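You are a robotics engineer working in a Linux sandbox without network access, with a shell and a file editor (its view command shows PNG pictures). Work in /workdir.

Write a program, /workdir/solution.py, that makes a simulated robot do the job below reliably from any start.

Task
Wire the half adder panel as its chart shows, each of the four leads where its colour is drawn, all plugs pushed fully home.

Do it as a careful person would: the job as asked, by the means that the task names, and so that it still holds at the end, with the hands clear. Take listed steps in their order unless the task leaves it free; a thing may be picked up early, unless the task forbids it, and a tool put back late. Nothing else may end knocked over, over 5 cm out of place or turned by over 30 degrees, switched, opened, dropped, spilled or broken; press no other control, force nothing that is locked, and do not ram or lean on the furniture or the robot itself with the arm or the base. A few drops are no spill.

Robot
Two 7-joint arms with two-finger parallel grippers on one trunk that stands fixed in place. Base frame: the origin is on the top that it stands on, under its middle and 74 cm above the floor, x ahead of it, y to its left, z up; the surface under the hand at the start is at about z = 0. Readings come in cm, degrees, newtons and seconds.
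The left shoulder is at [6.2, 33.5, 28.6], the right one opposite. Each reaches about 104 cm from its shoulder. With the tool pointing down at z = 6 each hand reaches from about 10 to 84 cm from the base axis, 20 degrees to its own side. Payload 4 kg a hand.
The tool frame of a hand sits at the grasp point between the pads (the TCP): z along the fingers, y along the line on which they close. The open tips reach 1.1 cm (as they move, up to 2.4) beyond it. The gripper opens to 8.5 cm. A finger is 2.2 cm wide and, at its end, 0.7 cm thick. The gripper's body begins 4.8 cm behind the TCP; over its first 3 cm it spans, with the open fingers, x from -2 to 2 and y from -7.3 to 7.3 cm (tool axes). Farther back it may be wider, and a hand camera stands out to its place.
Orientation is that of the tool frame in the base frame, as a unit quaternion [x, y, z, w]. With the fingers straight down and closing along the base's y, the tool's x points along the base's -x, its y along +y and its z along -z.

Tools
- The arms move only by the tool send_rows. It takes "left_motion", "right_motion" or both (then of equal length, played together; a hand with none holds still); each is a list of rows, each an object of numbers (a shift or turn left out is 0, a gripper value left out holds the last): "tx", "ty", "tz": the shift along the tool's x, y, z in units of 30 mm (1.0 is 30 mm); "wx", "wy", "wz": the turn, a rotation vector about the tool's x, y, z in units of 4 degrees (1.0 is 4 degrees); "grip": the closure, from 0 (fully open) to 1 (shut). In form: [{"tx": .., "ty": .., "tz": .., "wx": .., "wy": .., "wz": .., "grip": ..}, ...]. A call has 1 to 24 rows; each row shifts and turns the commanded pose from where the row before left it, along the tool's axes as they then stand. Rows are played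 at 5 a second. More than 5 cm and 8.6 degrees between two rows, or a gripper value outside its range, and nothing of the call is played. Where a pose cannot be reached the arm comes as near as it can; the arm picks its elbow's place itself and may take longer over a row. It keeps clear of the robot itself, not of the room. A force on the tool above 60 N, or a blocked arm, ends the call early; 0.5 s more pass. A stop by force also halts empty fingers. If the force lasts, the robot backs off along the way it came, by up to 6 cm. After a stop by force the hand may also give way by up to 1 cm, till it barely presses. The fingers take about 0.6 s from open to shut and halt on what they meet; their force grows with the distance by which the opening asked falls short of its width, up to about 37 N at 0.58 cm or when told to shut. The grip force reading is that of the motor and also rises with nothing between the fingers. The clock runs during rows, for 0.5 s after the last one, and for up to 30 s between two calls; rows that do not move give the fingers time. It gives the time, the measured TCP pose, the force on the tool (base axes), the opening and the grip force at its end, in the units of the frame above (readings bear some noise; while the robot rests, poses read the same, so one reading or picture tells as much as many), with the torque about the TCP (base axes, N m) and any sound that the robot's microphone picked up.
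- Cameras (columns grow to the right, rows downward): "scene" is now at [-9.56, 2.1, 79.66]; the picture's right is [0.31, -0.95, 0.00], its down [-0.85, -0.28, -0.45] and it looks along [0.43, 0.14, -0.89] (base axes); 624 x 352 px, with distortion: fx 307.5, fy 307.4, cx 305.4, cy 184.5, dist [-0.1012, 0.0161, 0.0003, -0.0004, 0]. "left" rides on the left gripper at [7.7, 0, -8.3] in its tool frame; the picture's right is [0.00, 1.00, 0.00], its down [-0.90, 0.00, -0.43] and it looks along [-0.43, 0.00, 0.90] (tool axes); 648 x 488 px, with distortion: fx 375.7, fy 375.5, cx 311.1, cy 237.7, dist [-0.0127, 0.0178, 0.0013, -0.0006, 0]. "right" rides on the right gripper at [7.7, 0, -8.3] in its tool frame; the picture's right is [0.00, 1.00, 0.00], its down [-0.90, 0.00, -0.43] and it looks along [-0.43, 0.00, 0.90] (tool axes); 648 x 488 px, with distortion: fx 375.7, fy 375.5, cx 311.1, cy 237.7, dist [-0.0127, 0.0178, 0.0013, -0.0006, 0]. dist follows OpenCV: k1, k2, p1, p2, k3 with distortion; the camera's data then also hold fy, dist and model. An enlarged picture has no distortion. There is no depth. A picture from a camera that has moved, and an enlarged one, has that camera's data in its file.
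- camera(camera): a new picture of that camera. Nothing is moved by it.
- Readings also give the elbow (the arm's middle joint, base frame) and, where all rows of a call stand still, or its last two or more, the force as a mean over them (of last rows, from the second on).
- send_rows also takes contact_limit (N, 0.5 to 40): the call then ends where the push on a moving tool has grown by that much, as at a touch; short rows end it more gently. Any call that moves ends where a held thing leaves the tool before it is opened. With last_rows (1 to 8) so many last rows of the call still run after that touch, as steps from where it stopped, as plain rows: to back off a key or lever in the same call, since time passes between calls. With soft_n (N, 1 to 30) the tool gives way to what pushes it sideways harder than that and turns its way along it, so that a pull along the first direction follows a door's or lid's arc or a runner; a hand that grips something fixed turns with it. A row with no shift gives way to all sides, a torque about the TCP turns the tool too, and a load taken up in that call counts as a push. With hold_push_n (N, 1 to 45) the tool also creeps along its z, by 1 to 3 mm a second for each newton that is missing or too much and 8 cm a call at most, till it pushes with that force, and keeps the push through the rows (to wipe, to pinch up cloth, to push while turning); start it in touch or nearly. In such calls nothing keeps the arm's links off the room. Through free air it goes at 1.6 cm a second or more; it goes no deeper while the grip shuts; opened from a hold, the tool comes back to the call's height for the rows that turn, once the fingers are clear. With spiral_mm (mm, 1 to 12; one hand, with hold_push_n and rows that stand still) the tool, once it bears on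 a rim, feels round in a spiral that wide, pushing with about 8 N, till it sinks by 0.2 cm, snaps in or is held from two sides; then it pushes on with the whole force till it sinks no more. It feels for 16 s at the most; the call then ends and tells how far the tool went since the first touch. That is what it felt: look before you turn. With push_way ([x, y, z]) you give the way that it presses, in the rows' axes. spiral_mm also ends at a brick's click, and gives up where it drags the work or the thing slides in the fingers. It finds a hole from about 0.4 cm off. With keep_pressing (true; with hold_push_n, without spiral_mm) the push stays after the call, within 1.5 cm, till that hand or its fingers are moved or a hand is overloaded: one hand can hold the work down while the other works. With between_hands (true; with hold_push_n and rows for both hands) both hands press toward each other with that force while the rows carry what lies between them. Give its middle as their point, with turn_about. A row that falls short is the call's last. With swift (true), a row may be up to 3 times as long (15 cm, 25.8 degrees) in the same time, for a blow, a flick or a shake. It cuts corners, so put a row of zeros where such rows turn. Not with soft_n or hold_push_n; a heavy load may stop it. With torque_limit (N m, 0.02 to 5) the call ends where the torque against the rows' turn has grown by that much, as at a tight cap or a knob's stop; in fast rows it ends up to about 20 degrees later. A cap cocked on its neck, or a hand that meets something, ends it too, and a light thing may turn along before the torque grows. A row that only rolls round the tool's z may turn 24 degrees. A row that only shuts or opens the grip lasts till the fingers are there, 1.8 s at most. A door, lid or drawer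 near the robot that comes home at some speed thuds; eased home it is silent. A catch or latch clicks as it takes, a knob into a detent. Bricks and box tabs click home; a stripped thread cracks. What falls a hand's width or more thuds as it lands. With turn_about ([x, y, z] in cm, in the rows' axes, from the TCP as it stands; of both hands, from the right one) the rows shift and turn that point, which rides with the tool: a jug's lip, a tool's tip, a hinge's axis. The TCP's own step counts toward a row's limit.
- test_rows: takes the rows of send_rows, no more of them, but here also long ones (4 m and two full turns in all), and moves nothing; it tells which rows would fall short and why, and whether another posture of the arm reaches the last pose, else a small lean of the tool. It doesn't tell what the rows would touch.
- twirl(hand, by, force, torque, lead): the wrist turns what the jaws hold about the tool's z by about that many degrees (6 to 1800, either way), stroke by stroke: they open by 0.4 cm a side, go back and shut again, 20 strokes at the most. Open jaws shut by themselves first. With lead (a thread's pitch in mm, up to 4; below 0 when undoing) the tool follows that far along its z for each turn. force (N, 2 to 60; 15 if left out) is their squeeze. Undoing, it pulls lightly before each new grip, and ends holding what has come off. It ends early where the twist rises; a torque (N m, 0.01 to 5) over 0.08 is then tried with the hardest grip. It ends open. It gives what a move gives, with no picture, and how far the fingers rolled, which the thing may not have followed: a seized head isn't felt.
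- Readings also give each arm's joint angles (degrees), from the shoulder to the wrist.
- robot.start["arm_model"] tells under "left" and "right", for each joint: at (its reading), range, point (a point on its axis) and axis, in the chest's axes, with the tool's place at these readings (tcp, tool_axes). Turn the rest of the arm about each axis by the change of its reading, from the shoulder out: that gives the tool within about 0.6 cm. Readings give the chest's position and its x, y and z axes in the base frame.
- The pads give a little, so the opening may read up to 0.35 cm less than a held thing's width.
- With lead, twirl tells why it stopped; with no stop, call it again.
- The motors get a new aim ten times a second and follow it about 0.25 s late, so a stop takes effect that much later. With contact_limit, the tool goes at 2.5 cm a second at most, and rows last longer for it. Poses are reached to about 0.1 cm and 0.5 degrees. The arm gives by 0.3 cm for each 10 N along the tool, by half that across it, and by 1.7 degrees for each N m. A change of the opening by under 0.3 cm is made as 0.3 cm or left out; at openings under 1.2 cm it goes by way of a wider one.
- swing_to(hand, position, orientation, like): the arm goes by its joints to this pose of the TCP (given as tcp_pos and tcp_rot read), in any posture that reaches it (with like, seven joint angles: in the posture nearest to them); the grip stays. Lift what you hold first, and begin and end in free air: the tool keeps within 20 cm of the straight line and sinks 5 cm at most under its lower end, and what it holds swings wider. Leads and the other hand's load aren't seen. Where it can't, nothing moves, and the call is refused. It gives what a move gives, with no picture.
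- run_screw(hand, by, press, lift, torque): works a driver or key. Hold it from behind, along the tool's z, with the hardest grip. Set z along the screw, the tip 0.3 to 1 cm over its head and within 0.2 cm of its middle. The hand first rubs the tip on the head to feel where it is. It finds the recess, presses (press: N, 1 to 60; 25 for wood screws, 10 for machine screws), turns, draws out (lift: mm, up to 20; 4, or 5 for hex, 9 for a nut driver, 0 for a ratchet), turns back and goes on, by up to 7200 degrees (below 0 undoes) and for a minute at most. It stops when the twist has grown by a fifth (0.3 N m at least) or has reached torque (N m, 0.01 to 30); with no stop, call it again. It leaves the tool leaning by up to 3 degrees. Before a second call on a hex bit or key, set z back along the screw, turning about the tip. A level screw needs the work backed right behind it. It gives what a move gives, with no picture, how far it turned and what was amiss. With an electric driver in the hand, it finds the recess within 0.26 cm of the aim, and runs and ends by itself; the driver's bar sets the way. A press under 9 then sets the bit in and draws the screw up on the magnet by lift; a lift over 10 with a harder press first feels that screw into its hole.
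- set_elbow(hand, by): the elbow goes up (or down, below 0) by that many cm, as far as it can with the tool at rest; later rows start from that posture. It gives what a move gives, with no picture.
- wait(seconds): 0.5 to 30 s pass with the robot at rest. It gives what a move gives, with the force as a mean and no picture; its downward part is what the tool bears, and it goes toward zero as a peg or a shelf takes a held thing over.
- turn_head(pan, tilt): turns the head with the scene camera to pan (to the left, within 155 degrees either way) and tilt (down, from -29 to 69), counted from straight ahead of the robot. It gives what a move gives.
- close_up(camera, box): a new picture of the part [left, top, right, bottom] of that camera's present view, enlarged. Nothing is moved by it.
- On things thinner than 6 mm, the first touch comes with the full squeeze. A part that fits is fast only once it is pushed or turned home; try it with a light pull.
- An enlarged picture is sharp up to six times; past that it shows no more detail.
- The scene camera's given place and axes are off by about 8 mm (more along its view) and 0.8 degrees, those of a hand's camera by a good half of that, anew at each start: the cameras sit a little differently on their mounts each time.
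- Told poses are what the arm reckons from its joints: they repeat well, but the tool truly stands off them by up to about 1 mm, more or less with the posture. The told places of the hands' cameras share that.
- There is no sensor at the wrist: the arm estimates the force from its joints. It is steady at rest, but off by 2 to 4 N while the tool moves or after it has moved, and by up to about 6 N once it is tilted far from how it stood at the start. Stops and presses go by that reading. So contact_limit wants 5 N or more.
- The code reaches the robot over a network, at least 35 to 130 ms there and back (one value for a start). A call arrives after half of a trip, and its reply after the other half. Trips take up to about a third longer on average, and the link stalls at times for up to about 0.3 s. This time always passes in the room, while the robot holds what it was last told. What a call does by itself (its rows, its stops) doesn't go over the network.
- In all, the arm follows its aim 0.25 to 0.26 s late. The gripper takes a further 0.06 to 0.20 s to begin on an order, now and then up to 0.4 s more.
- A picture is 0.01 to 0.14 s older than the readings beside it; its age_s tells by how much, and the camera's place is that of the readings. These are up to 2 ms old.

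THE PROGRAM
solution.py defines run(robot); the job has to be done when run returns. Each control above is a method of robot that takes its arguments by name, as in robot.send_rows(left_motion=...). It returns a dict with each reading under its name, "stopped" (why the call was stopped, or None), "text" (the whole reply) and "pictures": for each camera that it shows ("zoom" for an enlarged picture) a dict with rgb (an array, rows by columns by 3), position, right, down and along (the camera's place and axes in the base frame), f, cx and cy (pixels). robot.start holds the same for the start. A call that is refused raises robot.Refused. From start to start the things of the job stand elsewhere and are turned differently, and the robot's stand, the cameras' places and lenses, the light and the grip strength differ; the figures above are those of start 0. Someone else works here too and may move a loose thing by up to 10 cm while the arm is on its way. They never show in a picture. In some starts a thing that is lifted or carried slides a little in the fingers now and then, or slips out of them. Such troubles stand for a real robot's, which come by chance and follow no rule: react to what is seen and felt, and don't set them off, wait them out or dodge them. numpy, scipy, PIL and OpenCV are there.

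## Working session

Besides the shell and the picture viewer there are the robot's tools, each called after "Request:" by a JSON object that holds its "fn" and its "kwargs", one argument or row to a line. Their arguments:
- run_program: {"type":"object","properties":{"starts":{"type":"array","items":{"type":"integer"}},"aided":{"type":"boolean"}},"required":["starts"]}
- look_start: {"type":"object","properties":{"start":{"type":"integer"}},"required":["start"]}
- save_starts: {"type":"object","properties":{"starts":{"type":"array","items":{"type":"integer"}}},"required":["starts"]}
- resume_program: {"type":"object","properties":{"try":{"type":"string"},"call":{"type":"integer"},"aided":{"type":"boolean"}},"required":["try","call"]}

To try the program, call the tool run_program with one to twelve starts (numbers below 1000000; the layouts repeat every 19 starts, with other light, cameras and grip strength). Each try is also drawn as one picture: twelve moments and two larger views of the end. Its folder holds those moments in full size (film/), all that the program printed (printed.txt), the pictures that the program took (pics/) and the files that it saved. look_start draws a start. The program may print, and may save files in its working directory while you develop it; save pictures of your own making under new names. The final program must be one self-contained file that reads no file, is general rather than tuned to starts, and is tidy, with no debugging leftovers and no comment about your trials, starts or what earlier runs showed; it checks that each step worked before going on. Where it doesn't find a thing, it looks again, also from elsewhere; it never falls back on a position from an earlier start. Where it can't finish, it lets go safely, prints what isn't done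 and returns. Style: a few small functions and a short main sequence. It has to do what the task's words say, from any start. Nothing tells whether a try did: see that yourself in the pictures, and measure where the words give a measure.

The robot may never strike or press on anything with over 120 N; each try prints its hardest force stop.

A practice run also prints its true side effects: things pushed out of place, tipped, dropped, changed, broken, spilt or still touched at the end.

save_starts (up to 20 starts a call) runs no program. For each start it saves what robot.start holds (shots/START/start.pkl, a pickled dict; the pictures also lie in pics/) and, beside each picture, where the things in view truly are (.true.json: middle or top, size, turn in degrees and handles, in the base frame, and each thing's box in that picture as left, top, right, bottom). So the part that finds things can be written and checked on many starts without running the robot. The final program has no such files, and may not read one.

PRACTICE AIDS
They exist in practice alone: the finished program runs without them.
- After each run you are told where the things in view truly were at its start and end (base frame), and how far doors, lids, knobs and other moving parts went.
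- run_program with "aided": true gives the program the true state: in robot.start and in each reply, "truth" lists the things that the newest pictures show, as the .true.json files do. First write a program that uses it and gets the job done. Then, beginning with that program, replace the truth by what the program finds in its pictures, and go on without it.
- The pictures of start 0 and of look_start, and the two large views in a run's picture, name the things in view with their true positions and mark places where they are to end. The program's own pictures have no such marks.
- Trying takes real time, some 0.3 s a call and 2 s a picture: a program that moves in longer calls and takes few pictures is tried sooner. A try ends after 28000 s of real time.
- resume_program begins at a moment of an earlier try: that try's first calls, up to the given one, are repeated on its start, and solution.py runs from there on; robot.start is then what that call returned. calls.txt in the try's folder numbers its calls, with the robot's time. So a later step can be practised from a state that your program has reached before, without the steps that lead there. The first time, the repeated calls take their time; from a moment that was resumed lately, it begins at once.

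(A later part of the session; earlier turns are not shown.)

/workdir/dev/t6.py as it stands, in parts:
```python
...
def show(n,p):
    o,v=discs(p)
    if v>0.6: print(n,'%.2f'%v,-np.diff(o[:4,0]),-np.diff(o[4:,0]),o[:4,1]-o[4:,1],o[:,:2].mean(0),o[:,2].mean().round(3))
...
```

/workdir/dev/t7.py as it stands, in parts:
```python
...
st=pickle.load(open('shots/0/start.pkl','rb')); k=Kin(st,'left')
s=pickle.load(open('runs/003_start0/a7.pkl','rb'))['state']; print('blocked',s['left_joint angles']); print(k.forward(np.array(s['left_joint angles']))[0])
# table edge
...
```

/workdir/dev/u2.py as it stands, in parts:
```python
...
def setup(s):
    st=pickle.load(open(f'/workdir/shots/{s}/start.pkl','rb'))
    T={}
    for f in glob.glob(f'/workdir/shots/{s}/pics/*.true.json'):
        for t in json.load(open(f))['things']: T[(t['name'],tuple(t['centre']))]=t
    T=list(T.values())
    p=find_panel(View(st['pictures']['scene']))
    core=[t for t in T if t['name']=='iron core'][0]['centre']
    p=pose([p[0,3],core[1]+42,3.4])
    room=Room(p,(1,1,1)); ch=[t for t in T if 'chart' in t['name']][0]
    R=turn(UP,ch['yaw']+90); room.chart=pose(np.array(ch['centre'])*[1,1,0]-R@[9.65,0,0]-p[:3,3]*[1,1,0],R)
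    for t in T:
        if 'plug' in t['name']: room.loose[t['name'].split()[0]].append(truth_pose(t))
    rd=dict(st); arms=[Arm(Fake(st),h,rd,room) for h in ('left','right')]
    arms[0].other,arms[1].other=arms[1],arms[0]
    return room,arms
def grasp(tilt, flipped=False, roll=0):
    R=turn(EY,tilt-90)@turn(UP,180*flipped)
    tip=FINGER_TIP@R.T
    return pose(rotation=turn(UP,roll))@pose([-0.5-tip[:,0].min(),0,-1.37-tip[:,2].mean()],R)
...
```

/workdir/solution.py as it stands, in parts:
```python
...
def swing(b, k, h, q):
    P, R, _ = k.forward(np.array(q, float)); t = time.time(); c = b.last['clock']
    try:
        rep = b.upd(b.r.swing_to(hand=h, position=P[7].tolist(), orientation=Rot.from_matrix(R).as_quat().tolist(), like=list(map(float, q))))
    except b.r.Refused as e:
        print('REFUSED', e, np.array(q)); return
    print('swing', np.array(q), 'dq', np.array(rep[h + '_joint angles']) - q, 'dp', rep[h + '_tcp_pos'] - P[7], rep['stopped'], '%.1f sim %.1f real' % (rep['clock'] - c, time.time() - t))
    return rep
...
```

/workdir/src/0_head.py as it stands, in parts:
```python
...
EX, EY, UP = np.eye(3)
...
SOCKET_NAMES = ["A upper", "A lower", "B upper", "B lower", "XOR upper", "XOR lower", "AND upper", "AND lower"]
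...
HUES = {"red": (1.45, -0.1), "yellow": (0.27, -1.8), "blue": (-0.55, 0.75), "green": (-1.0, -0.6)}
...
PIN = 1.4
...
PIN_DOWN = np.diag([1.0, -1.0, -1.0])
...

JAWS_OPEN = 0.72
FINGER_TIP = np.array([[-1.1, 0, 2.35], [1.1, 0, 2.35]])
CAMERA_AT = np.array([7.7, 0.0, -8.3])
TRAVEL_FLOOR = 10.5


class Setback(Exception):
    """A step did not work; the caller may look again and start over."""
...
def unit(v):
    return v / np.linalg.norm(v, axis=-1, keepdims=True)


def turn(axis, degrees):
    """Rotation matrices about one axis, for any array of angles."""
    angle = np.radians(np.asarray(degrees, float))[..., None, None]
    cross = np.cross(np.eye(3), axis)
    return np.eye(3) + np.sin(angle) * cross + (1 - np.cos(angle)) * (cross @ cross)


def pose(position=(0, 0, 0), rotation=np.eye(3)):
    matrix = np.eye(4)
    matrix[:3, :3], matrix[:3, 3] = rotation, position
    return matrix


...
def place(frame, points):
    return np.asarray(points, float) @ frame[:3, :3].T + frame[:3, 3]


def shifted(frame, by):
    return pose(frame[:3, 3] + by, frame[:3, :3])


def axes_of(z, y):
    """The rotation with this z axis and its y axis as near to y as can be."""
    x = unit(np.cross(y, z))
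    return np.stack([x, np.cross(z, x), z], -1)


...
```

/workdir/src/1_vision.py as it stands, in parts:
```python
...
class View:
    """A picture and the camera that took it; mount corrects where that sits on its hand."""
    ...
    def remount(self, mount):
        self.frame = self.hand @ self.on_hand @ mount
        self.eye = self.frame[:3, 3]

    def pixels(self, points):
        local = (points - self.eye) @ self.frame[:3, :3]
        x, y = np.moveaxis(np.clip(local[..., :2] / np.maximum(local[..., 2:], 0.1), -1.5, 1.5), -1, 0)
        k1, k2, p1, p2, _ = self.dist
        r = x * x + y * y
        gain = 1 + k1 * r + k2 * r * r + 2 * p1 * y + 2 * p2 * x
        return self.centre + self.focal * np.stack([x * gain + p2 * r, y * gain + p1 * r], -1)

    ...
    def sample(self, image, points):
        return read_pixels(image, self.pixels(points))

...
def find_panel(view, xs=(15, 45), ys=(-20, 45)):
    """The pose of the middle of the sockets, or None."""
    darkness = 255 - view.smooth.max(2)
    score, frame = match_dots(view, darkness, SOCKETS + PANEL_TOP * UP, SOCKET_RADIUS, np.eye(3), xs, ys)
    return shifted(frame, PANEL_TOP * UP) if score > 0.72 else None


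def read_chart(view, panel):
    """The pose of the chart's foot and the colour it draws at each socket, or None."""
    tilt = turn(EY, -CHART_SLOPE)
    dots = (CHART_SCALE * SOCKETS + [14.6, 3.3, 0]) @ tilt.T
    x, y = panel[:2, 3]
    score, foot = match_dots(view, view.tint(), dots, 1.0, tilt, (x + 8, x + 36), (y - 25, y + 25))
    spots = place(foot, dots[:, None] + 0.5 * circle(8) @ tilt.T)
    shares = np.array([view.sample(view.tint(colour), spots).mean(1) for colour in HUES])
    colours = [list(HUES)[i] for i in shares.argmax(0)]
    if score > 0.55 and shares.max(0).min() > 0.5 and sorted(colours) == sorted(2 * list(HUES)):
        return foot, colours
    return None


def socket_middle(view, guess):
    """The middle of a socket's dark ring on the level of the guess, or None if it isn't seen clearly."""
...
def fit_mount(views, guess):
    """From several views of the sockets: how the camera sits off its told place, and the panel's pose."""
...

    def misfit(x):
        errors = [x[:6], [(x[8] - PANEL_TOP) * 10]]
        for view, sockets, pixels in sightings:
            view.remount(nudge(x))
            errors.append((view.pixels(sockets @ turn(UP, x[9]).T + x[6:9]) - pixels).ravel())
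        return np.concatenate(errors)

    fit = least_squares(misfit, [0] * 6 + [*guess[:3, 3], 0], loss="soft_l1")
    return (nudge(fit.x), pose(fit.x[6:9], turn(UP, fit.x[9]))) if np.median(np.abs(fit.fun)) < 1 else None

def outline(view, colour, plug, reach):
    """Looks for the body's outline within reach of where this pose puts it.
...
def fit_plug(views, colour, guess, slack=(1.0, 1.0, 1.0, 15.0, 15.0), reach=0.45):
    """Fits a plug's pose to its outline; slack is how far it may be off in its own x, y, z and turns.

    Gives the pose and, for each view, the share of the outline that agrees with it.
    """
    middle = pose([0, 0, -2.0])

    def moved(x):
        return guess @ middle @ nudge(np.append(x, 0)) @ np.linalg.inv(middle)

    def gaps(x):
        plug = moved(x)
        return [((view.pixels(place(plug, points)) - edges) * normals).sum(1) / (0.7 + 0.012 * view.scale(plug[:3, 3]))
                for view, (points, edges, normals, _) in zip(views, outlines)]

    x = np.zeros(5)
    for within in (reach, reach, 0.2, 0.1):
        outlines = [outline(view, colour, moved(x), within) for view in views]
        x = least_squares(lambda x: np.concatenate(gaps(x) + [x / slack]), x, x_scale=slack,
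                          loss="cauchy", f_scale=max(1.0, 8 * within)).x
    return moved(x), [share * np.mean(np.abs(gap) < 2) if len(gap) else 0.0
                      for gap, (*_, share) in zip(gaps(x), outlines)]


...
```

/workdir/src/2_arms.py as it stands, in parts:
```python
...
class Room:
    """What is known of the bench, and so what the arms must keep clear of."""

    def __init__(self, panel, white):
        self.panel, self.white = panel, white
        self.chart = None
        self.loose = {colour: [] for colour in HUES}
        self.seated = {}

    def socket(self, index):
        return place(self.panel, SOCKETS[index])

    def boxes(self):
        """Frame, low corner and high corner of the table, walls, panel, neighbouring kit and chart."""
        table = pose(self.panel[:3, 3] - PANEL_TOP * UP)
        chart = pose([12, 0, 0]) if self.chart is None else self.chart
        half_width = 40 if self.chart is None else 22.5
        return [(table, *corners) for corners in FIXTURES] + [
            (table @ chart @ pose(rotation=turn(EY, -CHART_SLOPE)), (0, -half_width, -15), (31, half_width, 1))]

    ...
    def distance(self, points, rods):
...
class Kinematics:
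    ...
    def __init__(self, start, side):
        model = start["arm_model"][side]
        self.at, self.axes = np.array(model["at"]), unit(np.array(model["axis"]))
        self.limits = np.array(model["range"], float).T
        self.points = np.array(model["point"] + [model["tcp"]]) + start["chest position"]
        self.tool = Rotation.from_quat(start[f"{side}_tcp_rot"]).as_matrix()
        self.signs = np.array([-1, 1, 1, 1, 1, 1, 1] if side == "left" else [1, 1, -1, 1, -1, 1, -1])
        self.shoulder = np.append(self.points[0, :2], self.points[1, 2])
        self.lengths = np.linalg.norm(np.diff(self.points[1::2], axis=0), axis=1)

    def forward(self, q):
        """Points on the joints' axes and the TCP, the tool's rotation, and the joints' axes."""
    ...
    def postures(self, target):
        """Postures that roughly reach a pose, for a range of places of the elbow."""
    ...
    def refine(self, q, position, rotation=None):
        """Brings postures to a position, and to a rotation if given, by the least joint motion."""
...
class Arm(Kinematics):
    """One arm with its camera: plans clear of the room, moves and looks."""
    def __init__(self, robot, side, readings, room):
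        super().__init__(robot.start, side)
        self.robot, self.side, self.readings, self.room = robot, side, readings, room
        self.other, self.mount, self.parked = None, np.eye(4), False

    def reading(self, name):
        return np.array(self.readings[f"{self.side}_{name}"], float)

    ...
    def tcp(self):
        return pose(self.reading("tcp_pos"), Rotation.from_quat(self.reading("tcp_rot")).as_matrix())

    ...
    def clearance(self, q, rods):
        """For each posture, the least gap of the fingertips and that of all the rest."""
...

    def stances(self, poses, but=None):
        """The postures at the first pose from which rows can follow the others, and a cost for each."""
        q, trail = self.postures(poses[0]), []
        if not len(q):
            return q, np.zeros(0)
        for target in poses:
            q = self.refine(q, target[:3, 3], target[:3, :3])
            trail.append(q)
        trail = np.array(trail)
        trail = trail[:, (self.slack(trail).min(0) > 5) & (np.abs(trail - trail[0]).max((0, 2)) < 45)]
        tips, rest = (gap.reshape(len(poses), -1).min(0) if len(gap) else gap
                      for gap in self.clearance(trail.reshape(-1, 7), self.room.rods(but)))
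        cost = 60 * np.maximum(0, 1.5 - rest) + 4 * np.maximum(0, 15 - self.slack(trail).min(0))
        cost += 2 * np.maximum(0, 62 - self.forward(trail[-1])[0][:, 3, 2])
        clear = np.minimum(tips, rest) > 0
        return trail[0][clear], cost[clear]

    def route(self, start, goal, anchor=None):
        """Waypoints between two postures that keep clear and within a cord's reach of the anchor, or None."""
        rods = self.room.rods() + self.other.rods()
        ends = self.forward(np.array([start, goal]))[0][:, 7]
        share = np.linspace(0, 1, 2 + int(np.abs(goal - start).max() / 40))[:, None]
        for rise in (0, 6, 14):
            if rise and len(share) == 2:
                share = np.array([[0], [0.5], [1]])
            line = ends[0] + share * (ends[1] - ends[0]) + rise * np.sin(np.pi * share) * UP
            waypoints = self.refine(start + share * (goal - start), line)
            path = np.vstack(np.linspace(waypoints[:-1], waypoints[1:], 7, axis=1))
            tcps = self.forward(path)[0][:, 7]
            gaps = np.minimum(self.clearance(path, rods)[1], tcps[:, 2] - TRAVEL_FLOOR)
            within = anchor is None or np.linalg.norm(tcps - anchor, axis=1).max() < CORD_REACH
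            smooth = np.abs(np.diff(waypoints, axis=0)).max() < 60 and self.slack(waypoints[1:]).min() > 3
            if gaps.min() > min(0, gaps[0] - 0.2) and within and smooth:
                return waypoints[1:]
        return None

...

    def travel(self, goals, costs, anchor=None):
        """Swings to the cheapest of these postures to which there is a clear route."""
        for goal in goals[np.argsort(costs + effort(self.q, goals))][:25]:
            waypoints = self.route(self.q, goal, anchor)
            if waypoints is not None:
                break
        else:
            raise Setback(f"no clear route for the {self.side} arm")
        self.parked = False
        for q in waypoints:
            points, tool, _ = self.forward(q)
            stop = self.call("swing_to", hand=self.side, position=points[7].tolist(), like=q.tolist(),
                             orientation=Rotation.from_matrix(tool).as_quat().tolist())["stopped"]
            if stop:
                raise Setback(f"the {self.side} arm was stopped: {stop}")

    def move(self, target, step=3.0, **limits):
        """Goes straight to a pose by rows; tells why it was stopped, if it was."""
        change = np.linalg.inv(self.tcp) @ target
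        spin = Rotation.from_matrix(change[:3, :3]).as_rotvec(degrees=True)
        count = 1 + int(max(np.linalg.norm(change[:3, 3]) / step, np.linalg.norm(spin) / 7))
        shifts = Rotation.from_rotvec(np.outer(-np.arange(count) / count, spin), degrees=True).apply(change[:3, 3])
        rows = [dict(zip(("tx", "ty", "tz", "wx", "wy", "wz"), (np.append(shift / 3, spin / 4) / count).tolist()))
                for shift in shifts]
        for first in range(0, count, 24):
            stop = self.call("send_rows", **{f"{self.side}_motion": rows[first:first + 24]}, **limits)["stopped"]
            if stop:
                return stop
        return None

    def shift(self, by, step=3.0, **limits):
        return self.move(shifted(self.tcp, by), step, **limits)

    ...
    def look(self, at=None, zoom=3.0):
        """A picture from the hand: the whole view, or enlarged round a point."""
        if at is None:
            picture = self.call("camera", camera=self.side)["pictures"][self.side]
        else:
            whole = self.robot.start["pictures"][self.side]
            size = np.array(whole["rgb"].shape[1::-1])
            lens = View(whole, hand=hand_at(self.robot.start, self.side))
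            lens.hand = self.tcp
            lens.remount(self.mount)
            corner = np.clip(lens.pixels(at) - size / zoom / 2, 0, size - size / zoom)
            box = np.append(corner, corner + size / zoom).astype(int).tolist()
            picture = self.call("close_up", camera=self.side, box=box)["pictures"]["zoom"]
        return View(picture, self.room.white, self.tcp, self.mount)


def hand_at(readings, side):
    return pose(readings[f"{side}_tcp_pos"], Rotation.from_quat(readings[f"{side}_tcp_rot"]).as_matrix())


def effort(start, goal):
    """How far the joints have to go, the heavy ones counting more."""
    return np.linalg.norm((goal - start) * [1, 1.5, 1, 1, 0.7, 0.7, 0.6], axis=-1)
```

```bash
cd /workdir; python - <<'E'
s=open('/workdir/src/2_arms.py').read()
s=s.replace('''    def __init__(self, panel, white):
        self.panel, self.white = panel, white
        self.chart = None
''','''    def __init__(self, panel):
        self.panel, self.chart = panel, None
''')
s=s.replace('''        self.other, self.mount, self.parked = None, np.eye(4), False
''','''        self.other, self.parked = None, False
        self.lens = View(robot.start["pictures"][side], hand=self.tcp)
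        self.mount, self.white = np.eye(4), np.ones(3)
''')
s=s.replace('''            whole = self.robot.start["pictures"][self.side]
            size = np.array(whole["rgb"].shape[1::-1])
            lens = View(whole, hand=hand_at(self.robot.start, self.side))
            lens.hand = self.tcp
            lens.remount(self.mount)
            corner = np.clip(lens.pixels(at) - size / zoom / 2, 0, size - size / zoom)
''','''            size = np.array(self.lens.rgb.shape[1::-1])
            middle = self.lens.pixels(place(self.lens.hand @ np.linalg.inv(self.tcp), at))
            corner = np.clip(middle - size / zoom / 2, 0, size - size / zoom)
''')
s=s.replace("self.room.white","self.white")
s=s.replace('''def hand_at(readings, side):
    return pose(readings[f"{side}_tcp_pos"], Rotation.from_quat(readings[f"{side}_tcp_rot"]).as_matrix())


''','')
a=s.index("    def stances(self"); b=s.index("    def route(self")
s=s[:a]+'''    def stances(self, paths, but=None):
        """For some paths of poses: postures from which rows can follow one, their costs, and which it is."""
        found = [(np.zeros((0, 7)), np.zeros(0), np.zeros(0, int))]
        rods = self.room.rods(but)
        for index, poses in enumerate(paths):
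            trail = [self.postures(poses[0])]
            if not len(trail[0]):
                continue
            for target in poses:
                trail.append(self.refine(trail[-1], target[:3, 3], target[:3, :3]))
            trail = np.array(trail[1:])
            tips, rest = np.reshape(self.clearance(np.vstack(trail), rods), (2, len(poses), -1)).min(1)
            slack, drift = self.slack(trail).min(0), np.abs(trail - trail[0]).max((0, 2))
            low_elbow = np.maximum(0, 62 - self.forward(trail[-1])[0][:, 3, 2])
            cost = 60 * np.maximum(0, 1.5 - rest) + 4 * np.maximum(0, 15 - slack) + 2 * low_elbow
            good = (tips > 0) & (rest > 0) & (slack > 5) & (drift < 40)
            found.append((trail[0, good], cost[good], np.full(good.sum(), index)))
        return [np.concatenate(part) for part in zip(*found)]

'''+s[b:]
a=s.index("    def travel(self"); b=s.index("    def move(self")
s=s[:a]+'''    def travel(self, goals, costs, indices, anchor=None):
        """Swings to the cheapest of the stances to which there is a clear route; gives its path's index."""
        for best in np.argsort(costs + effort(self.q, goals))[:40]:
            waypoints = self.route(self.q, goals[best], anchor)
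            if waypoints is not None:
                break
        else:
            raise Setback(f"the {self.side} arm has no clear way")
        self.parked = False
        for q in waypoints:
            points, tool, _ = self.forward(q)
            stop = self.call("swing_to", hand=self.side, position=points[7].tolist(), like=q.tolist(),
                             orientation=Rotation.from_matrix(tool).as_quat().tolist())["stopped"]
            if stop:
                raise Setback(f"the {self.side} arm was stopped: {stop}")
        return indices[best]

    def visit(self, paths, anchor=None, but=None):
        """Goes to the first pose of whichever path suits best, with the other arm out of the way; gives the path."""
        stances = self.stances(paths, but)
        if len(stances[0]):
            self.other.park()
        return paths[self.travel(*stances, anchor)]

    def park(self):
        if not self.parked:
            spot = [46, min(1.2 * self.shoulder[1], self.room.panel[1, 3] + 16), 70]
            self.travel(*self.stances([[pose(spot, turn(EY, 125) @ turn(UP, roll))] for roll in range(0, 360, 30)]))
            self.parked = True

'''+s[b:]
open('/workdir/src/2_arms.py','w').write(s)

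s=open('/workdir/src/1_vision.py').read()
s=s.replace('''    x = np.zeros(5)
    for within in (reach, reach, 0.2, 0.1):
        outlines = [outline(view, colour, moved(x), within) for view in views]
        x = least_squares(lambda x: np.concatenate(gaps(x) + [x / slack]), x, x_scale=slack,
                          loss="cauchy", f_scale=max(1.0, 8 * within)).x
''','''    def misfit(x):
        gap, soft = np.concatenate(gaps(x)), max(1.0, 8 * within)
        return np.append(0.4 * gap / (1 + (gap / soft) ** 2) ** 0.45, x / slack)

    x = np.zeros(5)
    for within in (reach, reach, 0.2, 0.1):
        outlines = [outline(view, colour, moved(x), within) for view in views]
        x = least_squares(misfit, x, x_scale=slack, max_nfev=20).x
''')
s=s.replace('''def read_chart(view, panel):''','''def white_of(view, panel):
    """The camera's colour cast, from the bare strip between the two columns of sockets."""
    strip = place(panel, np.mgrid[-6:6:20j, -2:2:7j, 0:1].T.reshape(-1, 3))
    white = np.array([np.median(view.sample(view.picture["rgb"][..., i].astype(float), strip)) for i in range(3)])
    return white / white[1]


def read_chart(view, panel):''')
open('/workdir/src/1_vision.py','w').write(s)
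E
cat > src/3_task.py <<'E'


# ---------------------------------------------------------------- getting to know the bench

def viewpoint(point, distance, yaw, lean=0.0):
    """The tool's pose from which the camera sees a point clear of the fingers, leaning from straight above."""
    rotation = turn(UP, yaw) @ turn(EY, 191.5 + lean)
    return pose(point - rotation @ (CAMERA_AT + distance * turn(EY, -11.5) @ UP), rotation)


def scene_pictures(robot):
    yield robot.camera(camera="scene")["pictures"]["scene"]
    for pan, tilt in ((10, 55), (35, 60), (-10, 60), (20, 45)):
        robot.turn_head(pan=pan, tilt=tilt)
        yield robot.camera(camera="scene")["pictures"]["scene"]


def locate_panel(robot, arms):
    for picture in scene_pictures(robot):
        panel = find_panel(View(picture))
        if panel is not None:
            return panel
        for arm in arms:
            arm.shift(5 * UP - 2 * EX)
    raise Setback("the panel was not found")


def learn_wiring(robot, room):
    """Notes where the chart stands and gives the colour that it draws at each socket."""
    for picture in scene_pictures(robot):
        panel = find_panel(View(picture))
        chart = panel is not None and read_chart(View(picture, white_of(View(picture), panel)), panel)
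        if chart:
            room.chart = shifted(chart[0], -panel[:3, 3] * [1, 1, 0])
            return chart[1]
    raise Setback("the chart could not be read")


def calibrate(arm):
    """Finds how the hand's camera really sits, and the panel's exact place, from several sides."""
    room, views = arm.room, []
    for yaw, lean in ((-70, 15), (0, -15), (70, 15), (0, 15), (-40, -10), (40, -10)):
        arm.visit([[viewpoint(room.panel[:3, 3], 25, yaw + off, lean * share)]
                   for off in (-20, 0, 20) for share in (1, 0.5, 0)])
        views.append(arm.look(room.panel[:3, 3], 1.3))
        found = len(views) >= 3 and fit_mount(views, room.panel)
        if found:
            arm.mount, room.panel = found
            arm.white = white_of(views[-1], room.panel)
            return
    raise Setback(f"the {arm.side} camera could not make out the sockets")


def survey(arms, spot):
    """Looks down on a spot from two places and notes the loose plugs; gives the colours that it found."""
    room = arms[0].room
    paths = [[viewpoint(spot + end * EX, 42, yaw, lean) for end in (-4.5, 4.5)]
             for yaw in (-105, -90, -75, 75, 90, 105) for lean in (-10, 0, 10)]
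    arm = min(arms, key=lambda arm: arm.stances(paths)[1].min(initial=1e3) + SWITCH_COST * arm.parked)
    second = arm.visit(paths)[1]
    room.views = [arm.look()]
    arm.move(second)
    room.views.append(arm.look())
    found = {colour: [plug for plug in find_plugs(room.views, colour) if room.is_loose(plug)] for colour in HUES}
    found = {colour: plugs for colour, plugs in found.items() if plugs}
    room.loose.update(found)
    return found


def search(arms, colour):
    """The loose plugs of one colour, looked for first where that lead was last seen."""
    room = arms[0].room
    middle = room.panel[:3, 3] * [1, 1, 0]
    last = np.mean([plug[1, 3] - middle[1] for plug in room.loose[colour]] or [0])
    for x in (-6, 3):
        for y in sorted(LOOKOUTS, key=lambda y: abs(y - np.clip(1.5 * last, -19, 16))):
            if colour in survey(arms, middle + [x, y, 0]):
                return room.loose[colour]
    raise Setback(f"no loose {colour} plug was found")


# ---------------------------------------------------------------- taking a plug

def grasp(tilt, flipped=False, roll=0.0):
    """The tool's pose in the plug's frame, leaning from square to the plug toward its cord."""
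    rotation = turn(EY, tilt - 90) @ turn(UP, 180 * flipped)
    tip = FINGER_TIP @ rotation.T
    return pose(rotation=turn(UP, roll)) @ pose([-0.5 - tip[:, 0].min(), 0, -1.37 - tip[:, 2].mean()], rotation)


def way_down(low):
    return [shifted(low, share * max(HOVER - low[2, 3], 8) * UP) for share in (1, 0.6, 0.25, 0)]


def pick_paths(plug, holds):
    """Ways to a plug that begin beside it, for a second view."""
    paths = [way_down(plug @ hold) for hold in holds]
    return [[shifted(path[0], side * path[0][:3, 1])] + path for path in paths for side in (-5, 5)]


def socket_paths(socket, hold):
    """Ways into a socket from every side, each ending with the open hand drawn back."""
    homes = [pose(socket, turn(UP, side) @ PIN_DOWN) @ hold for side in range(0, 360, 15)]
    return [way_down(home) + [home @ pose([0, 0, -4])] for home in homes]


def plan_pick(arms, plugs, socket):
    """The best arm, plug, holds and stances from which the plug can go straight on into the socket, or None."""
    plans = []
    for arm in arms:
        for tilt, penalty in ((45, 0), (50, 10), (40, 25)):
            ends, end_costs, _ = arm.stances(socket_paths(socket, grasp(tilt)))
            for plug in plugs:
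                holds = [grasp(tilt, roll=roll) for roll in (range(0, 360, 30) if abs(plug[2, 2]) > 0.5 else [0])]
                goals, costs, indices = arm.stances(pick_paths(plug, holds), plug)
                if len(goals) and len(ends):
                    costs = 3 * (costs + (end_costs + effort(goals[:, None], ends)).min(1))
                    total = (costs + effort(arm.q, goals)).min() / 3 + penalty + SWITCH_COST * arm.parked
                    plans.append((total, arm, plug, holds, (goals, costs, indices)))
    return min(plans, key=lambda plan: plan[0])[1:] if plans else None


def pick(arm, colour, plug, holds, stances):
    """Takes a plug and lifts it; gives the tool's pose in the plug's frame."""
    arm.other.park()
    index = arm.travel(*stances)
    hold, views = holds[index // 2], []
    views.append(arm.look(place(plug, [0, 0, -1.5]), 2.5))
    arm.move(way_down(plug @ hold)[0])
    views.append(arm.look(place(plug, [0, 0, -1.5]), 2.5))
    plug = confirm(views, colour, plug)
    if arm.move(way_down(plug @ hold)[2], contact_limit=12):
        raise Setback("something is in the way above the plug")
    views.append(arm.look(place(plug, [0, 0, -1.5]), 2.2))
    plug = confirm(views, colour, plug)
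    arm.move(plug @ hold, 0.3, contact_limit=8)
    hold = np.linalg.inv(plug) @ arm.tcp
    if np.linalg.norm(hold[:3, 3] - holds[index // 2][:3, 3]) > 0.25:
        raise Setback("the fingers did not get round the plug")
    if not holding(arm.grip(1.0)):
        raise Setback("the fingers did not close on the plug alone")
    held = np.linalg.inv(hold)
    hold = np.linalg.inv(pose(held[:3, 3] * [1, 0, 1], axes_of(unit(held[:3, 2] * [1, 0, 1]), held[1, 1] * EY)))
    if arm.move(way_down(arm.tcp)[0], contact_limit=12) or not holding(arm.reading("gripper_width")):
        raise Setback("the plug did not come up with the hand")
    return hold


def confirm(views, colour, plug):
    """A plug's exact pose from close views, which must all show it."""
    found, shares = fit_plug(views, colour, plug)
    if min(shares) < 0.4:
        raise Setback(f"the {colour} plug is not where it was seen")
    return found


def holding(width):
    return 1.05 < width < 1.45


# ---------------------------------------------------------------- plugging in

def in_hand(arm, colour, hold):
    """Where the plug sits between the fingers now, and the picture that shows it."""
    plug = arm.tcp @ np.linalg.inv(hold)
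    view = arm.look(place(plug, [0, 0, -0.7]), 2.2)
    plug, (share,) = fit_plug([view], colour, plug, (0.05, 0.1, 0.5, 2, 2))
    if share < 0.4 or not holding(arm.reading("gripper_width")):
        raise Setback("the plug has slipped")
    return np.linalg.inv(plug) @ arm.tcp, view


def sight_socket(views, guess):
    """The point nearest to the lines of sight to a socket, drawn gently toward the guess."""
    weights, pulls = 0.02 * np.eye(3), 0.02 * guess
    for view in views:
        middle = socket_middle(view, guess)
        if middle is not None:
            ray = unit(middle - view.eye)
            across = np.eye(3) - np.outer(ray, ray)
            weights, pulls = weights + across, pulls + across @ middle
    return np.linalg.solve(weights, pulls)


def enter(arm, colour, socket, hold, facing):
    """Brings the pin's tip into the socket; gives the socket's exact place."""
    def tip_at(height):
        return pose(socket + (PIN + height) * UP, facing) @ hold

    views = [arm.look(socket, 3)]
    hold, _ = in_hand(arm, colour, hold)
    socket = sight_socket(views, socket)
    arm.move(tip_at(1.0), contact_limit=12)
    hold, view = in_hand(arm, colour, hold)
    socket = sight_socket(views + [view], socket)
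    for _ in range(4):
        arm.move(tip_at(0.25))
        arm.move(tip_at(0.25))
        arm.move(tip_at(-0.55), 0.06, contact_limit=11)
        hold, view = in_hand(arm, colour, hold)
        tip = place(arm.tcp @ np.linalg.inv(hold), [0, 0, PIN])
        if tip[2] < socket[2] - 0.22:
            return socket
        touch = view.eye + (tip - view.eye) * (socket[2] - view.eye[2]) / (tip[2] - view.eye[2])
        hold = np.linalg.inv(shifted(arm.tcp @ np.linalg.inv(hold), touch - tip)) @ arm.tcp
        arm.shift(0.6 * UP)
    raise Setback("the pin did not find the socket")


def bear(arm, force, zero):
    """Presses straight down, or eases off, till the plug bears that force."""
    for _ in range(10):
        missing = force - (arm.reading("contact_force")[2] - zero)
        if abs(missing) < 2:
            break
        arm.shift(-missing / STIFFNESS * UP, 0.1)


def push_home(arm, colour, socket, facing, zero):
    """Pushes a plug that stands in its socket home and lets go, till it is seen to sit on the panel."""
    for force in (23, 28, 33):
        bear(arm, force, zero)
        bear(arm, 0, zero)
        arm.grip(JAWS_EASED)
        plug, (share,) = fit_plug([arm.look(socket + 1.2 * UP, 2.2)], colour, pose(socket, facing), (0.02, 0.1, 0.5, 2, 1))
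        if share > 0.4 and plug[2, 3] - socket[2] < 0.06:
            return
        arm.move(plug @ grasp(45))
        arm.grip(1.0)
    raise Setback("the plug does not go home")


def plug_in(arms, colour, index):
    room = arms[0].room
    plan = plan_pick(arms, search(arms, colour), room.socket(index))
    if plan is None:
        raise Setback("no plug can be taken")
    arm, plug = plan[:2]
    hold = pick(arm, colour, *plan[1:])
    room.loose[colour] = [other for other in room.loose[colour] if other is not plug]
    home = arm.visit(socket_paths(room.socket(index), hold), room.anchor(colour))[3]
    facing = (home @ np.linalg.inv(hold))[:3, :3]
    zero = arm.reading("contact_force")[2]
    socket = enter(arm, colour, room.socket(index), hold, facing)
    push_home(arm, colour, socket, facing, zero)
    room.seated[index] = colour
    withdraw(arm)


def withdraw(arm):
    """Lets go and draws the hand back and up."""
    arm.grip(JAWS_EASED)
    if arm.tcp[2, 3] < HOVER - 2:
        arm.move(arm.tcp @ pose([0, 0, -4]), contact_limit=12)
        arm.shift((HOVER + 1 - arm.tcp[2, 3]) * UP)
    arm.grip(JAWS_OPEN)


# ---------------------------------------------------------------- the job

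def run(robot):
    readings, room = dict(robot.start), Room(None)
    arms = [Arm(robot, side, readings, room) for side in ("left", "right")]
    arms[0].other, arms[1].other = arms[1], arms[0]
    room.panel = locate_panel(robot, arms)
    for arm in arms:
        arm.grip(JAWS_OPEN)
        arm.park()
    wiring = learn_wiring(robot, room)
    for arm in arms:
        calibrate(arm)
    for index in (4, 0, 1, 5, 2, 6, 7, 3):
        for _ in range(2):
            try:
                plug_in(arms, wiring[index], index)
                break
            except Setback as setback:
                print(f"{SOCKET_NAMES[index]}: {setback}")
                for arm in arms:
                    withdraw(arm)
    for arm in arms:
        arm.park()
E
python - <<'E'
s=open('/workdir/src/2_arms.py').read()
s=s.replace('''        self.seated = {}

''','''        self.seated, self.views = {}, []

''')
s=s.replace('''    def boxes(self):''','''    def anchor(self, colour):
        """Where a lead's cord leaves its first plug, once that is plugged in."""
        return next((self.socket(index) + 4 * UP for index, seated in self.seated.items() if seated == colour), None)

    def is_loose(self, plug):
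        """Whether what looks like a plug is neither plugged in nor part of the chart or the kit."""
        middle = place(plug, [0, 0, -1.5])
        in_socket = any(np.linalg.norm(middle - self.socket(index) - 1.5 * UP) < 1.1 for index in self.seated)
        return not in_socket and middle[2] < 7 and self.distance(middle, []) > -0.2

    def boxes(self):''')
open('/workdir/src/2_arms.py','w').write(s)
s=open('/workdir/src/0_head.py').read()
s=s.replace('''JAWS_OPEN = 0.72
''','''JAWS_OPEN, JAWS_EASED = 0.72, 0.77
''').replace('''TRAVEL_FLOOR = 10.5
''','''HOVER, TRAVEL_FLOOR = 13.8, 10.5
STIFFNESS = 50.0
SWITCH_COST = 80
LOOKOUTS = (-19, 16, 0, -32, 25)
''')
open('/workdir/src/0_head.py','w').write(s)
E
cat > dev/hooks.py <<'E'


# ================================================================ development hooks
import pickle, time, os
np.set_printoptions(precision=2, suppress=True, linewidth=200)
DEV = dict(n=0, truth=None, clock=0, t0=time.time())
def log(*a): print('[%5.0f|%4.0f]' % (DEV['clock'], time.time() - DEV['t0']), *a, flush=True)
def desc(p):
    a = p[:3, 2]; return f"c={place(p,[0,0,-1.1])} yaw={(np.degrees(np.arctan2(a[1],a[0]))+90+180)%360-180:.1f} tilt={np.degrees(np.arccos(np.clip(-a[2],-1,1))):.1f}"
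def truth_near(colour, p=None):
    T = [t for t in (DEV['truth'] or []) if t['name'] == colour + ' banana plug']
    if p is not None: T = sorted(T, key=lambda t: np.linalg.norm(t['centre'] - place(p, [0, 0, -1.1])))[:1]
    return ' TRUE ' + '; '.join(f"{t['centre']} {t['yaw']} {t['tilt']}" for t in T) if T else ''
_call = Arm.call
def call(self, control, **k):
    r = _call(self, control, **k)
    DEV['clock'] = self.readings.get('clock', 0)
    if r.get('truth') is not None: DEV['truth'] = r['truth']
    if r.get('stopped'): log('  STOP', self.side, control, r['stopped'][:150])
    if control == 'swing_to':
        d = np.abs(self.q - k['like']).max()
        if d > 8: log('  swing off', np.array(k['like']), self.q)
    for line in r.get('text', '').split('\n'):
        if 'out of reach' in line or 'sound' in line or 'heard' in line: log('  TEXT', line[:200])
    return r
Arm.call = call
_look = Arm.look
def look(self, at=None, zoom=3.0):
    v = _look(self, at, zoom); DEV['n'] += 1; v.name = 'v%03d' % DEV['n']
    pic = dict(v.picture); pic.pop('rgb')
    cv2.imwrite(v.name + '.png', v.picture['rgb'][..., ::-1])
    pickle.dump(dict(pic=pic, white=self.white, hand=self.tcp, mount=self.mount, truth=DEV['truth'], panel=self.room.panel,
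                     chart=self.room.chart, seated=dict(self.room.seated), side=self.side), open(v.name + '.pkl', 'wb'))
    return v
Arm.look = look
_travel = Arm.travel
def travel(self, goals, costs, indices, anchor=None):
    i = _travel(self, goals, costs, indices, anchor); log(' travel', self.side, 'n', len(goals), 'i', i, 'q', self.q.round(), 'tcp', self.tcp[:3, 3].round(1)); return i
Arm.travel = travel
_grip = Arm.grip
def grip(self, c):
    w = _grip(self, c)
    if c > 0.9: log(' grip', w, self.reading('gripper_force'), 'F', self.reading('contact_force'), 'tcp', self.tcp[:3, 3])
    return w
Arm.grip = grip
DEPTH = [0]
_fit_plug = fit_plug
def fit_plug(views, colour, guess, *a, **k):
    p, s = _fit_plug(views, colour, guess, *a, **k)
    if not DEPTH[0]:
        d = np.linalg.inv(guess) @ p
        log(' fit', [v.name for v in views], np.array(s), desc(p), 'd', d[:3, 3], Rotation.from_matrix(d[:3, :3]).as_rotvec(degrees=True)[:2].round(1), truth_near(colour, p))
    return p, s
_find_plugs = find_plugs
def find_plugs(views, colour):
    DEPTH[0] += 1
    try: f = _find_plugs(views, colour)
    finally: DEPTH[0] -= 1
    log(' find', [v.name for v in views], colour, [desc(p) for p in f], truth_near(colour)); return f
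find_plugs = find_plugs
def traced(name, show=lambda r: '', before=None):
    f = globals()[name]
    def g(*a, **k):
        if before: log(name, before(*a, **k))
        r = f(*a, **k)
        if show: log(' ' + name + ' ->', show(r))
        return r
    globals()[name] = g
traced('locate_panel', lambda r: r[:3, 3])
traced('learn_wiring', lambda r: r)
traced('fit_mount', lambda r: r and (r[0][:3, 3], Rotation.from_matrix(r[0][:3, :3]).as_rotvec(degrees=True), r[1][:3, 3], np.degrees(r[1][1, 0]).round(2)))
traced('white_of', lambda r: r)
traced('plug_in', None, lambda arms, c, i: f'======== {c} {i}')
traced('plan_pick', lambda r: r and (r[0].side, desc(r[1])))
traced('sight_socket', lambda r: r)
_bear = bear
def bear(arm, force, zero):
    _bear(arm, force, zero); log(' bear', force, 'F', arm.reading('contact_force'), 'zero', zero, 'tcp', arm.tcp[:3, 3])
E
cat > build.sh <<'E'
#!/bin/sh
cd /workdir
if [ "$1" = final ]; then cat src/*.py > solution.py; else cat src/*.py dev/hooks.py $1 > solution.py; fi
python -c "import ast;ast.parse(open('solution.py').read())"; wc -l solution.py
E
chmod +x build.sh; ./build.sh
cat > dev/u3.py <<'E'
src=open('/workdir/dev/u2.py').read().split("def grasp")[0].replace("Room(p,(1,1,1))","Room(p)")
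exec(src)
for s in (0,3,8,13,18):
    room,arms=setup(s); t=time.time(); rd=arms[0].readings
    def fake(self, control, **k):
        if control=='swing_to':
            q=np.array(k['like']); rd[self.side+'_joint angles']=q; rd[self.side+'_tcp_pos']=k['position']; rd[self.side+'_tcp_rot']=k['orientation']; print('   ',self.side,q.round(),np.round(k['position']))
        return {'stopped':None}
    Arm.call=fake
    print('START',s,arms[0].q,arms[1].q)
    ch=room.chart; room.chart=None
    for a in arms: a.park()
    room.chart=ch
    for a in arms:
      for yaw, lean in ((-70, 15), (0, -15), (70, 15)):
        print(' cal'); a.visit([[viewpoint(room.panel[:3, 3], 25, yaw + off, lean * share)] for off in (-20, 0, 20) for share in (1, 0.5, 0)])
    print(time.time()-t)
E
python dev/u3.py
```

```text
1001 solution.py
START 0 [  23.5    7.5   33.3  104.8   -4.4   69.1 -169. ] [ 42.4  20.9  -3.1  89.    1.2  70.  134.3]
    left [  11.  -11.   11.   88.   -1.   75. -162.] [43. 33. 49.]
    left [  -4.  -14.  -10.   68.    3.   71. -156.] [46. 29. 70.]
    right [ 15. -15.  20.  68.  -1.  72. 127.] [ 46. -40.  70.]
 cal
    left [  34.   25.  -22.  103.   17.   65. -154.] [33.  7. 19.]
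 cal
    left [  47.   26.    6.   98.    0.   69. -155.] [34.  8. 19.]
    left [  60.   31.   36.   96.  -17.   74. -157.] [36. 10. 19.]
    left [  72.   39.   66.   98.  -33.   79. -158.] [38. 11. 19.]
 cal
    left [  72.   34.   64.  103.  -32.   75. -122.] [37. 12. 19.]
    left [ 71.  30.  62. 107. -31.  70. -85.] [37. 13. 19.]
    left [ 70.  26.  60. 111. -30.  66. -49.] [36. 14. 19.]
    left [ 68.  21.  58. 115. -28.  61. -13.] [35. 16. 19.]
    left [ 67.  17.  57. 120. -27.  57.  23.] [34. 17. 19.]
    left [ 66.  13.  55. 124. -26.  52.  60.] [33. 18. 19.]
    left [ 64.   8.  54. 128. -24.  48.  96.] [33. 19. 19.]
 calTraceback (most recent call last):
  File "/workdir/dev/u3.py", line 16, in <module>
    print(' cal'); a.visit([[viewpoint(room.panel[:3, 3], 25, yaw + off, lean * share)] for off in (-20, 0, 20) for share in (1, 0.5, 0)])
                   ~~~~~~~^^^^^^^^^^^^^^^^^^^^^^^^^^^^^^^^^^^^^^^^^^^^^^^^^^^^^^^^^^^^^^^^^^^^^^^^^^^^^^^^^^^^^^^^^^^^^^^^^^^^^^^^^^^^^^^^
  File "<string>", line 596, in visit
  File "<string>", line 602, in park
  File "<string>", line 582, in travel
Setback: the left arm has no clear way
```

```bash
cd /workdir; wc -l src/*; cat >> dev/u3.py <<'E'
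E
python - <<'E'
src=open('/workdir/dev/u2.py').read().split("def grasp")[0].replace("Room(p,(1,1,1))","Room(p)")
exec(src)
room,arms=setup(0); rd=arms[0].readings
rd['left_joint angles']=np.array([64,8,54,128,-24,48,96.]); rd['right_joint angles']=np.array([15,-15,20,68,-1,72,127.])
a=arms[0]
g,c,i=a.stances([[pose([46,28,70], turn(EY, 125) @ turn(UP, roll))] for roll in range(0, 360, 30)])
print(len(g))
for k in np.argsort(c+effort(a.q,g))[:5]:
    print(g[k],c[k])
    share=np.linspace(0,1,4)[:,None]; ends=a.forward(np.array([a.q,g[k]]))[0][:,7]
    w=a.refine(a.q+share*(g[k]-a.q),ends[0]+share*(ends[1]-ends[0])); print(w, a.clearance(w,room.rods()+arms[1].rods())[1], a.clearance(w,room.rods())[1])
print(arms[1].rods())
E
```

```text
  113 src/0_head.py
  268 src/1_vision.py
  260 src/2_arms.py
  282 src/3_task.py
  923 total
285
[ -0.8  -14.02  -9.99  67.96   6.18  71.49 110.98] 0.0
[[ 64.     8.    54.   128.   -24.    48.    96.  ]
 [ 41.62 -11.85  33.04 110.81 -12.98  64.31 100.99]
 [ 21.11 -17.1   10.44  90.51  -4.09  70.37 105.99]
 [ -0.8  -14.02  -9.99  67.96   6.18  71.49 110.98]] [ 3.54 -1.67 -0.61  3.54] [ 3.54 -1.67 -0.61  3.54]
[ -0.81 -14.03 -10.01  67.97   6.2   71.48  80.97] 0.0
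[[ 64.     8.    54.   128.   -24.    48.    96.  ]
 [ 41.62 -11.85  33.03 110.81 -12.98  64.3   90.99]
 [ 21.11 -17.1   10.43  90.52  -4.08  70.36  85.98]
 [ -0.81 -14.03 -10.01  67.97   6.2   71.48  80.97]] [ 3.54 -1.67 -0.61  3.54] [ 3.54 -1.67 -0.61  3.54]
[ -0.8  -14.01  -9.99  67.95   6.18  71.52 140.99] 0.0
[[ 64.     8.    54.   128.   -24.    48.    96.  ]
 [ 41.62 -11.84  33.04 110.81 -12.98  64.32 111.  ]
 [ 21.11 -17.09  10.45  90.5   -4.09  70.39 125.99]
 [ -0.8  -14.01  -9.99  67.95   6.18  71.52 140.99]] [ 3.54 -1.67 -0.61  3.54] [ 3.54 -1.67 -0.61  3.54]
[ -0.81 -14.03 -10.03  67.97   6.22  71.48  50.95] 0.0
[[ 64.     8.    54.   128.   -24.    48.    96.  ]
 [ 41.61 -11.85  33.03 110.81 -12.97  64.3   80.98]
 [ 21.1  -17.1   10.42  90.51  -4.06  70.36  65.97]
 [ -0.81 -14.03 -10.03  67.97   6.22  71.48  50.95]] [ 3.54 -1.67 -0.61  3.54] [ 3.54 -1.67 -0.61  3.54]
[ -0.82 -14.02 -10.05  67.96   6.24  71.48  20.94] 0.0
[[ 64.     8.    54.   128.   -24.    48.    96.  ]
 [ 41.61 -11.84  33.02 110.81 -12.97  64.3   70.98]
 [ 21.1  -17.09  10.4   90.51  -4.05  70.36  45.96]
 [ -0.82 -14.02 -10.05  67.96   6.24  71.48  20.94]] [ 3.54 -1.67 -0.6   3.54] [ 3.54 -1.67 -0.6   3.54]
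[(array([  6.14, -33.54,  28.58]), array([ -4.17, -36.34,  69.29]), 7), (array([ -4.17, -36.34,  69.29]), array([ 21.07, -39.26,  87.81]), 6.5), (array([ 21.07, -39.26,  87.81]), array([ 46.24, -39.04,  69.8 ]), 10)]
```

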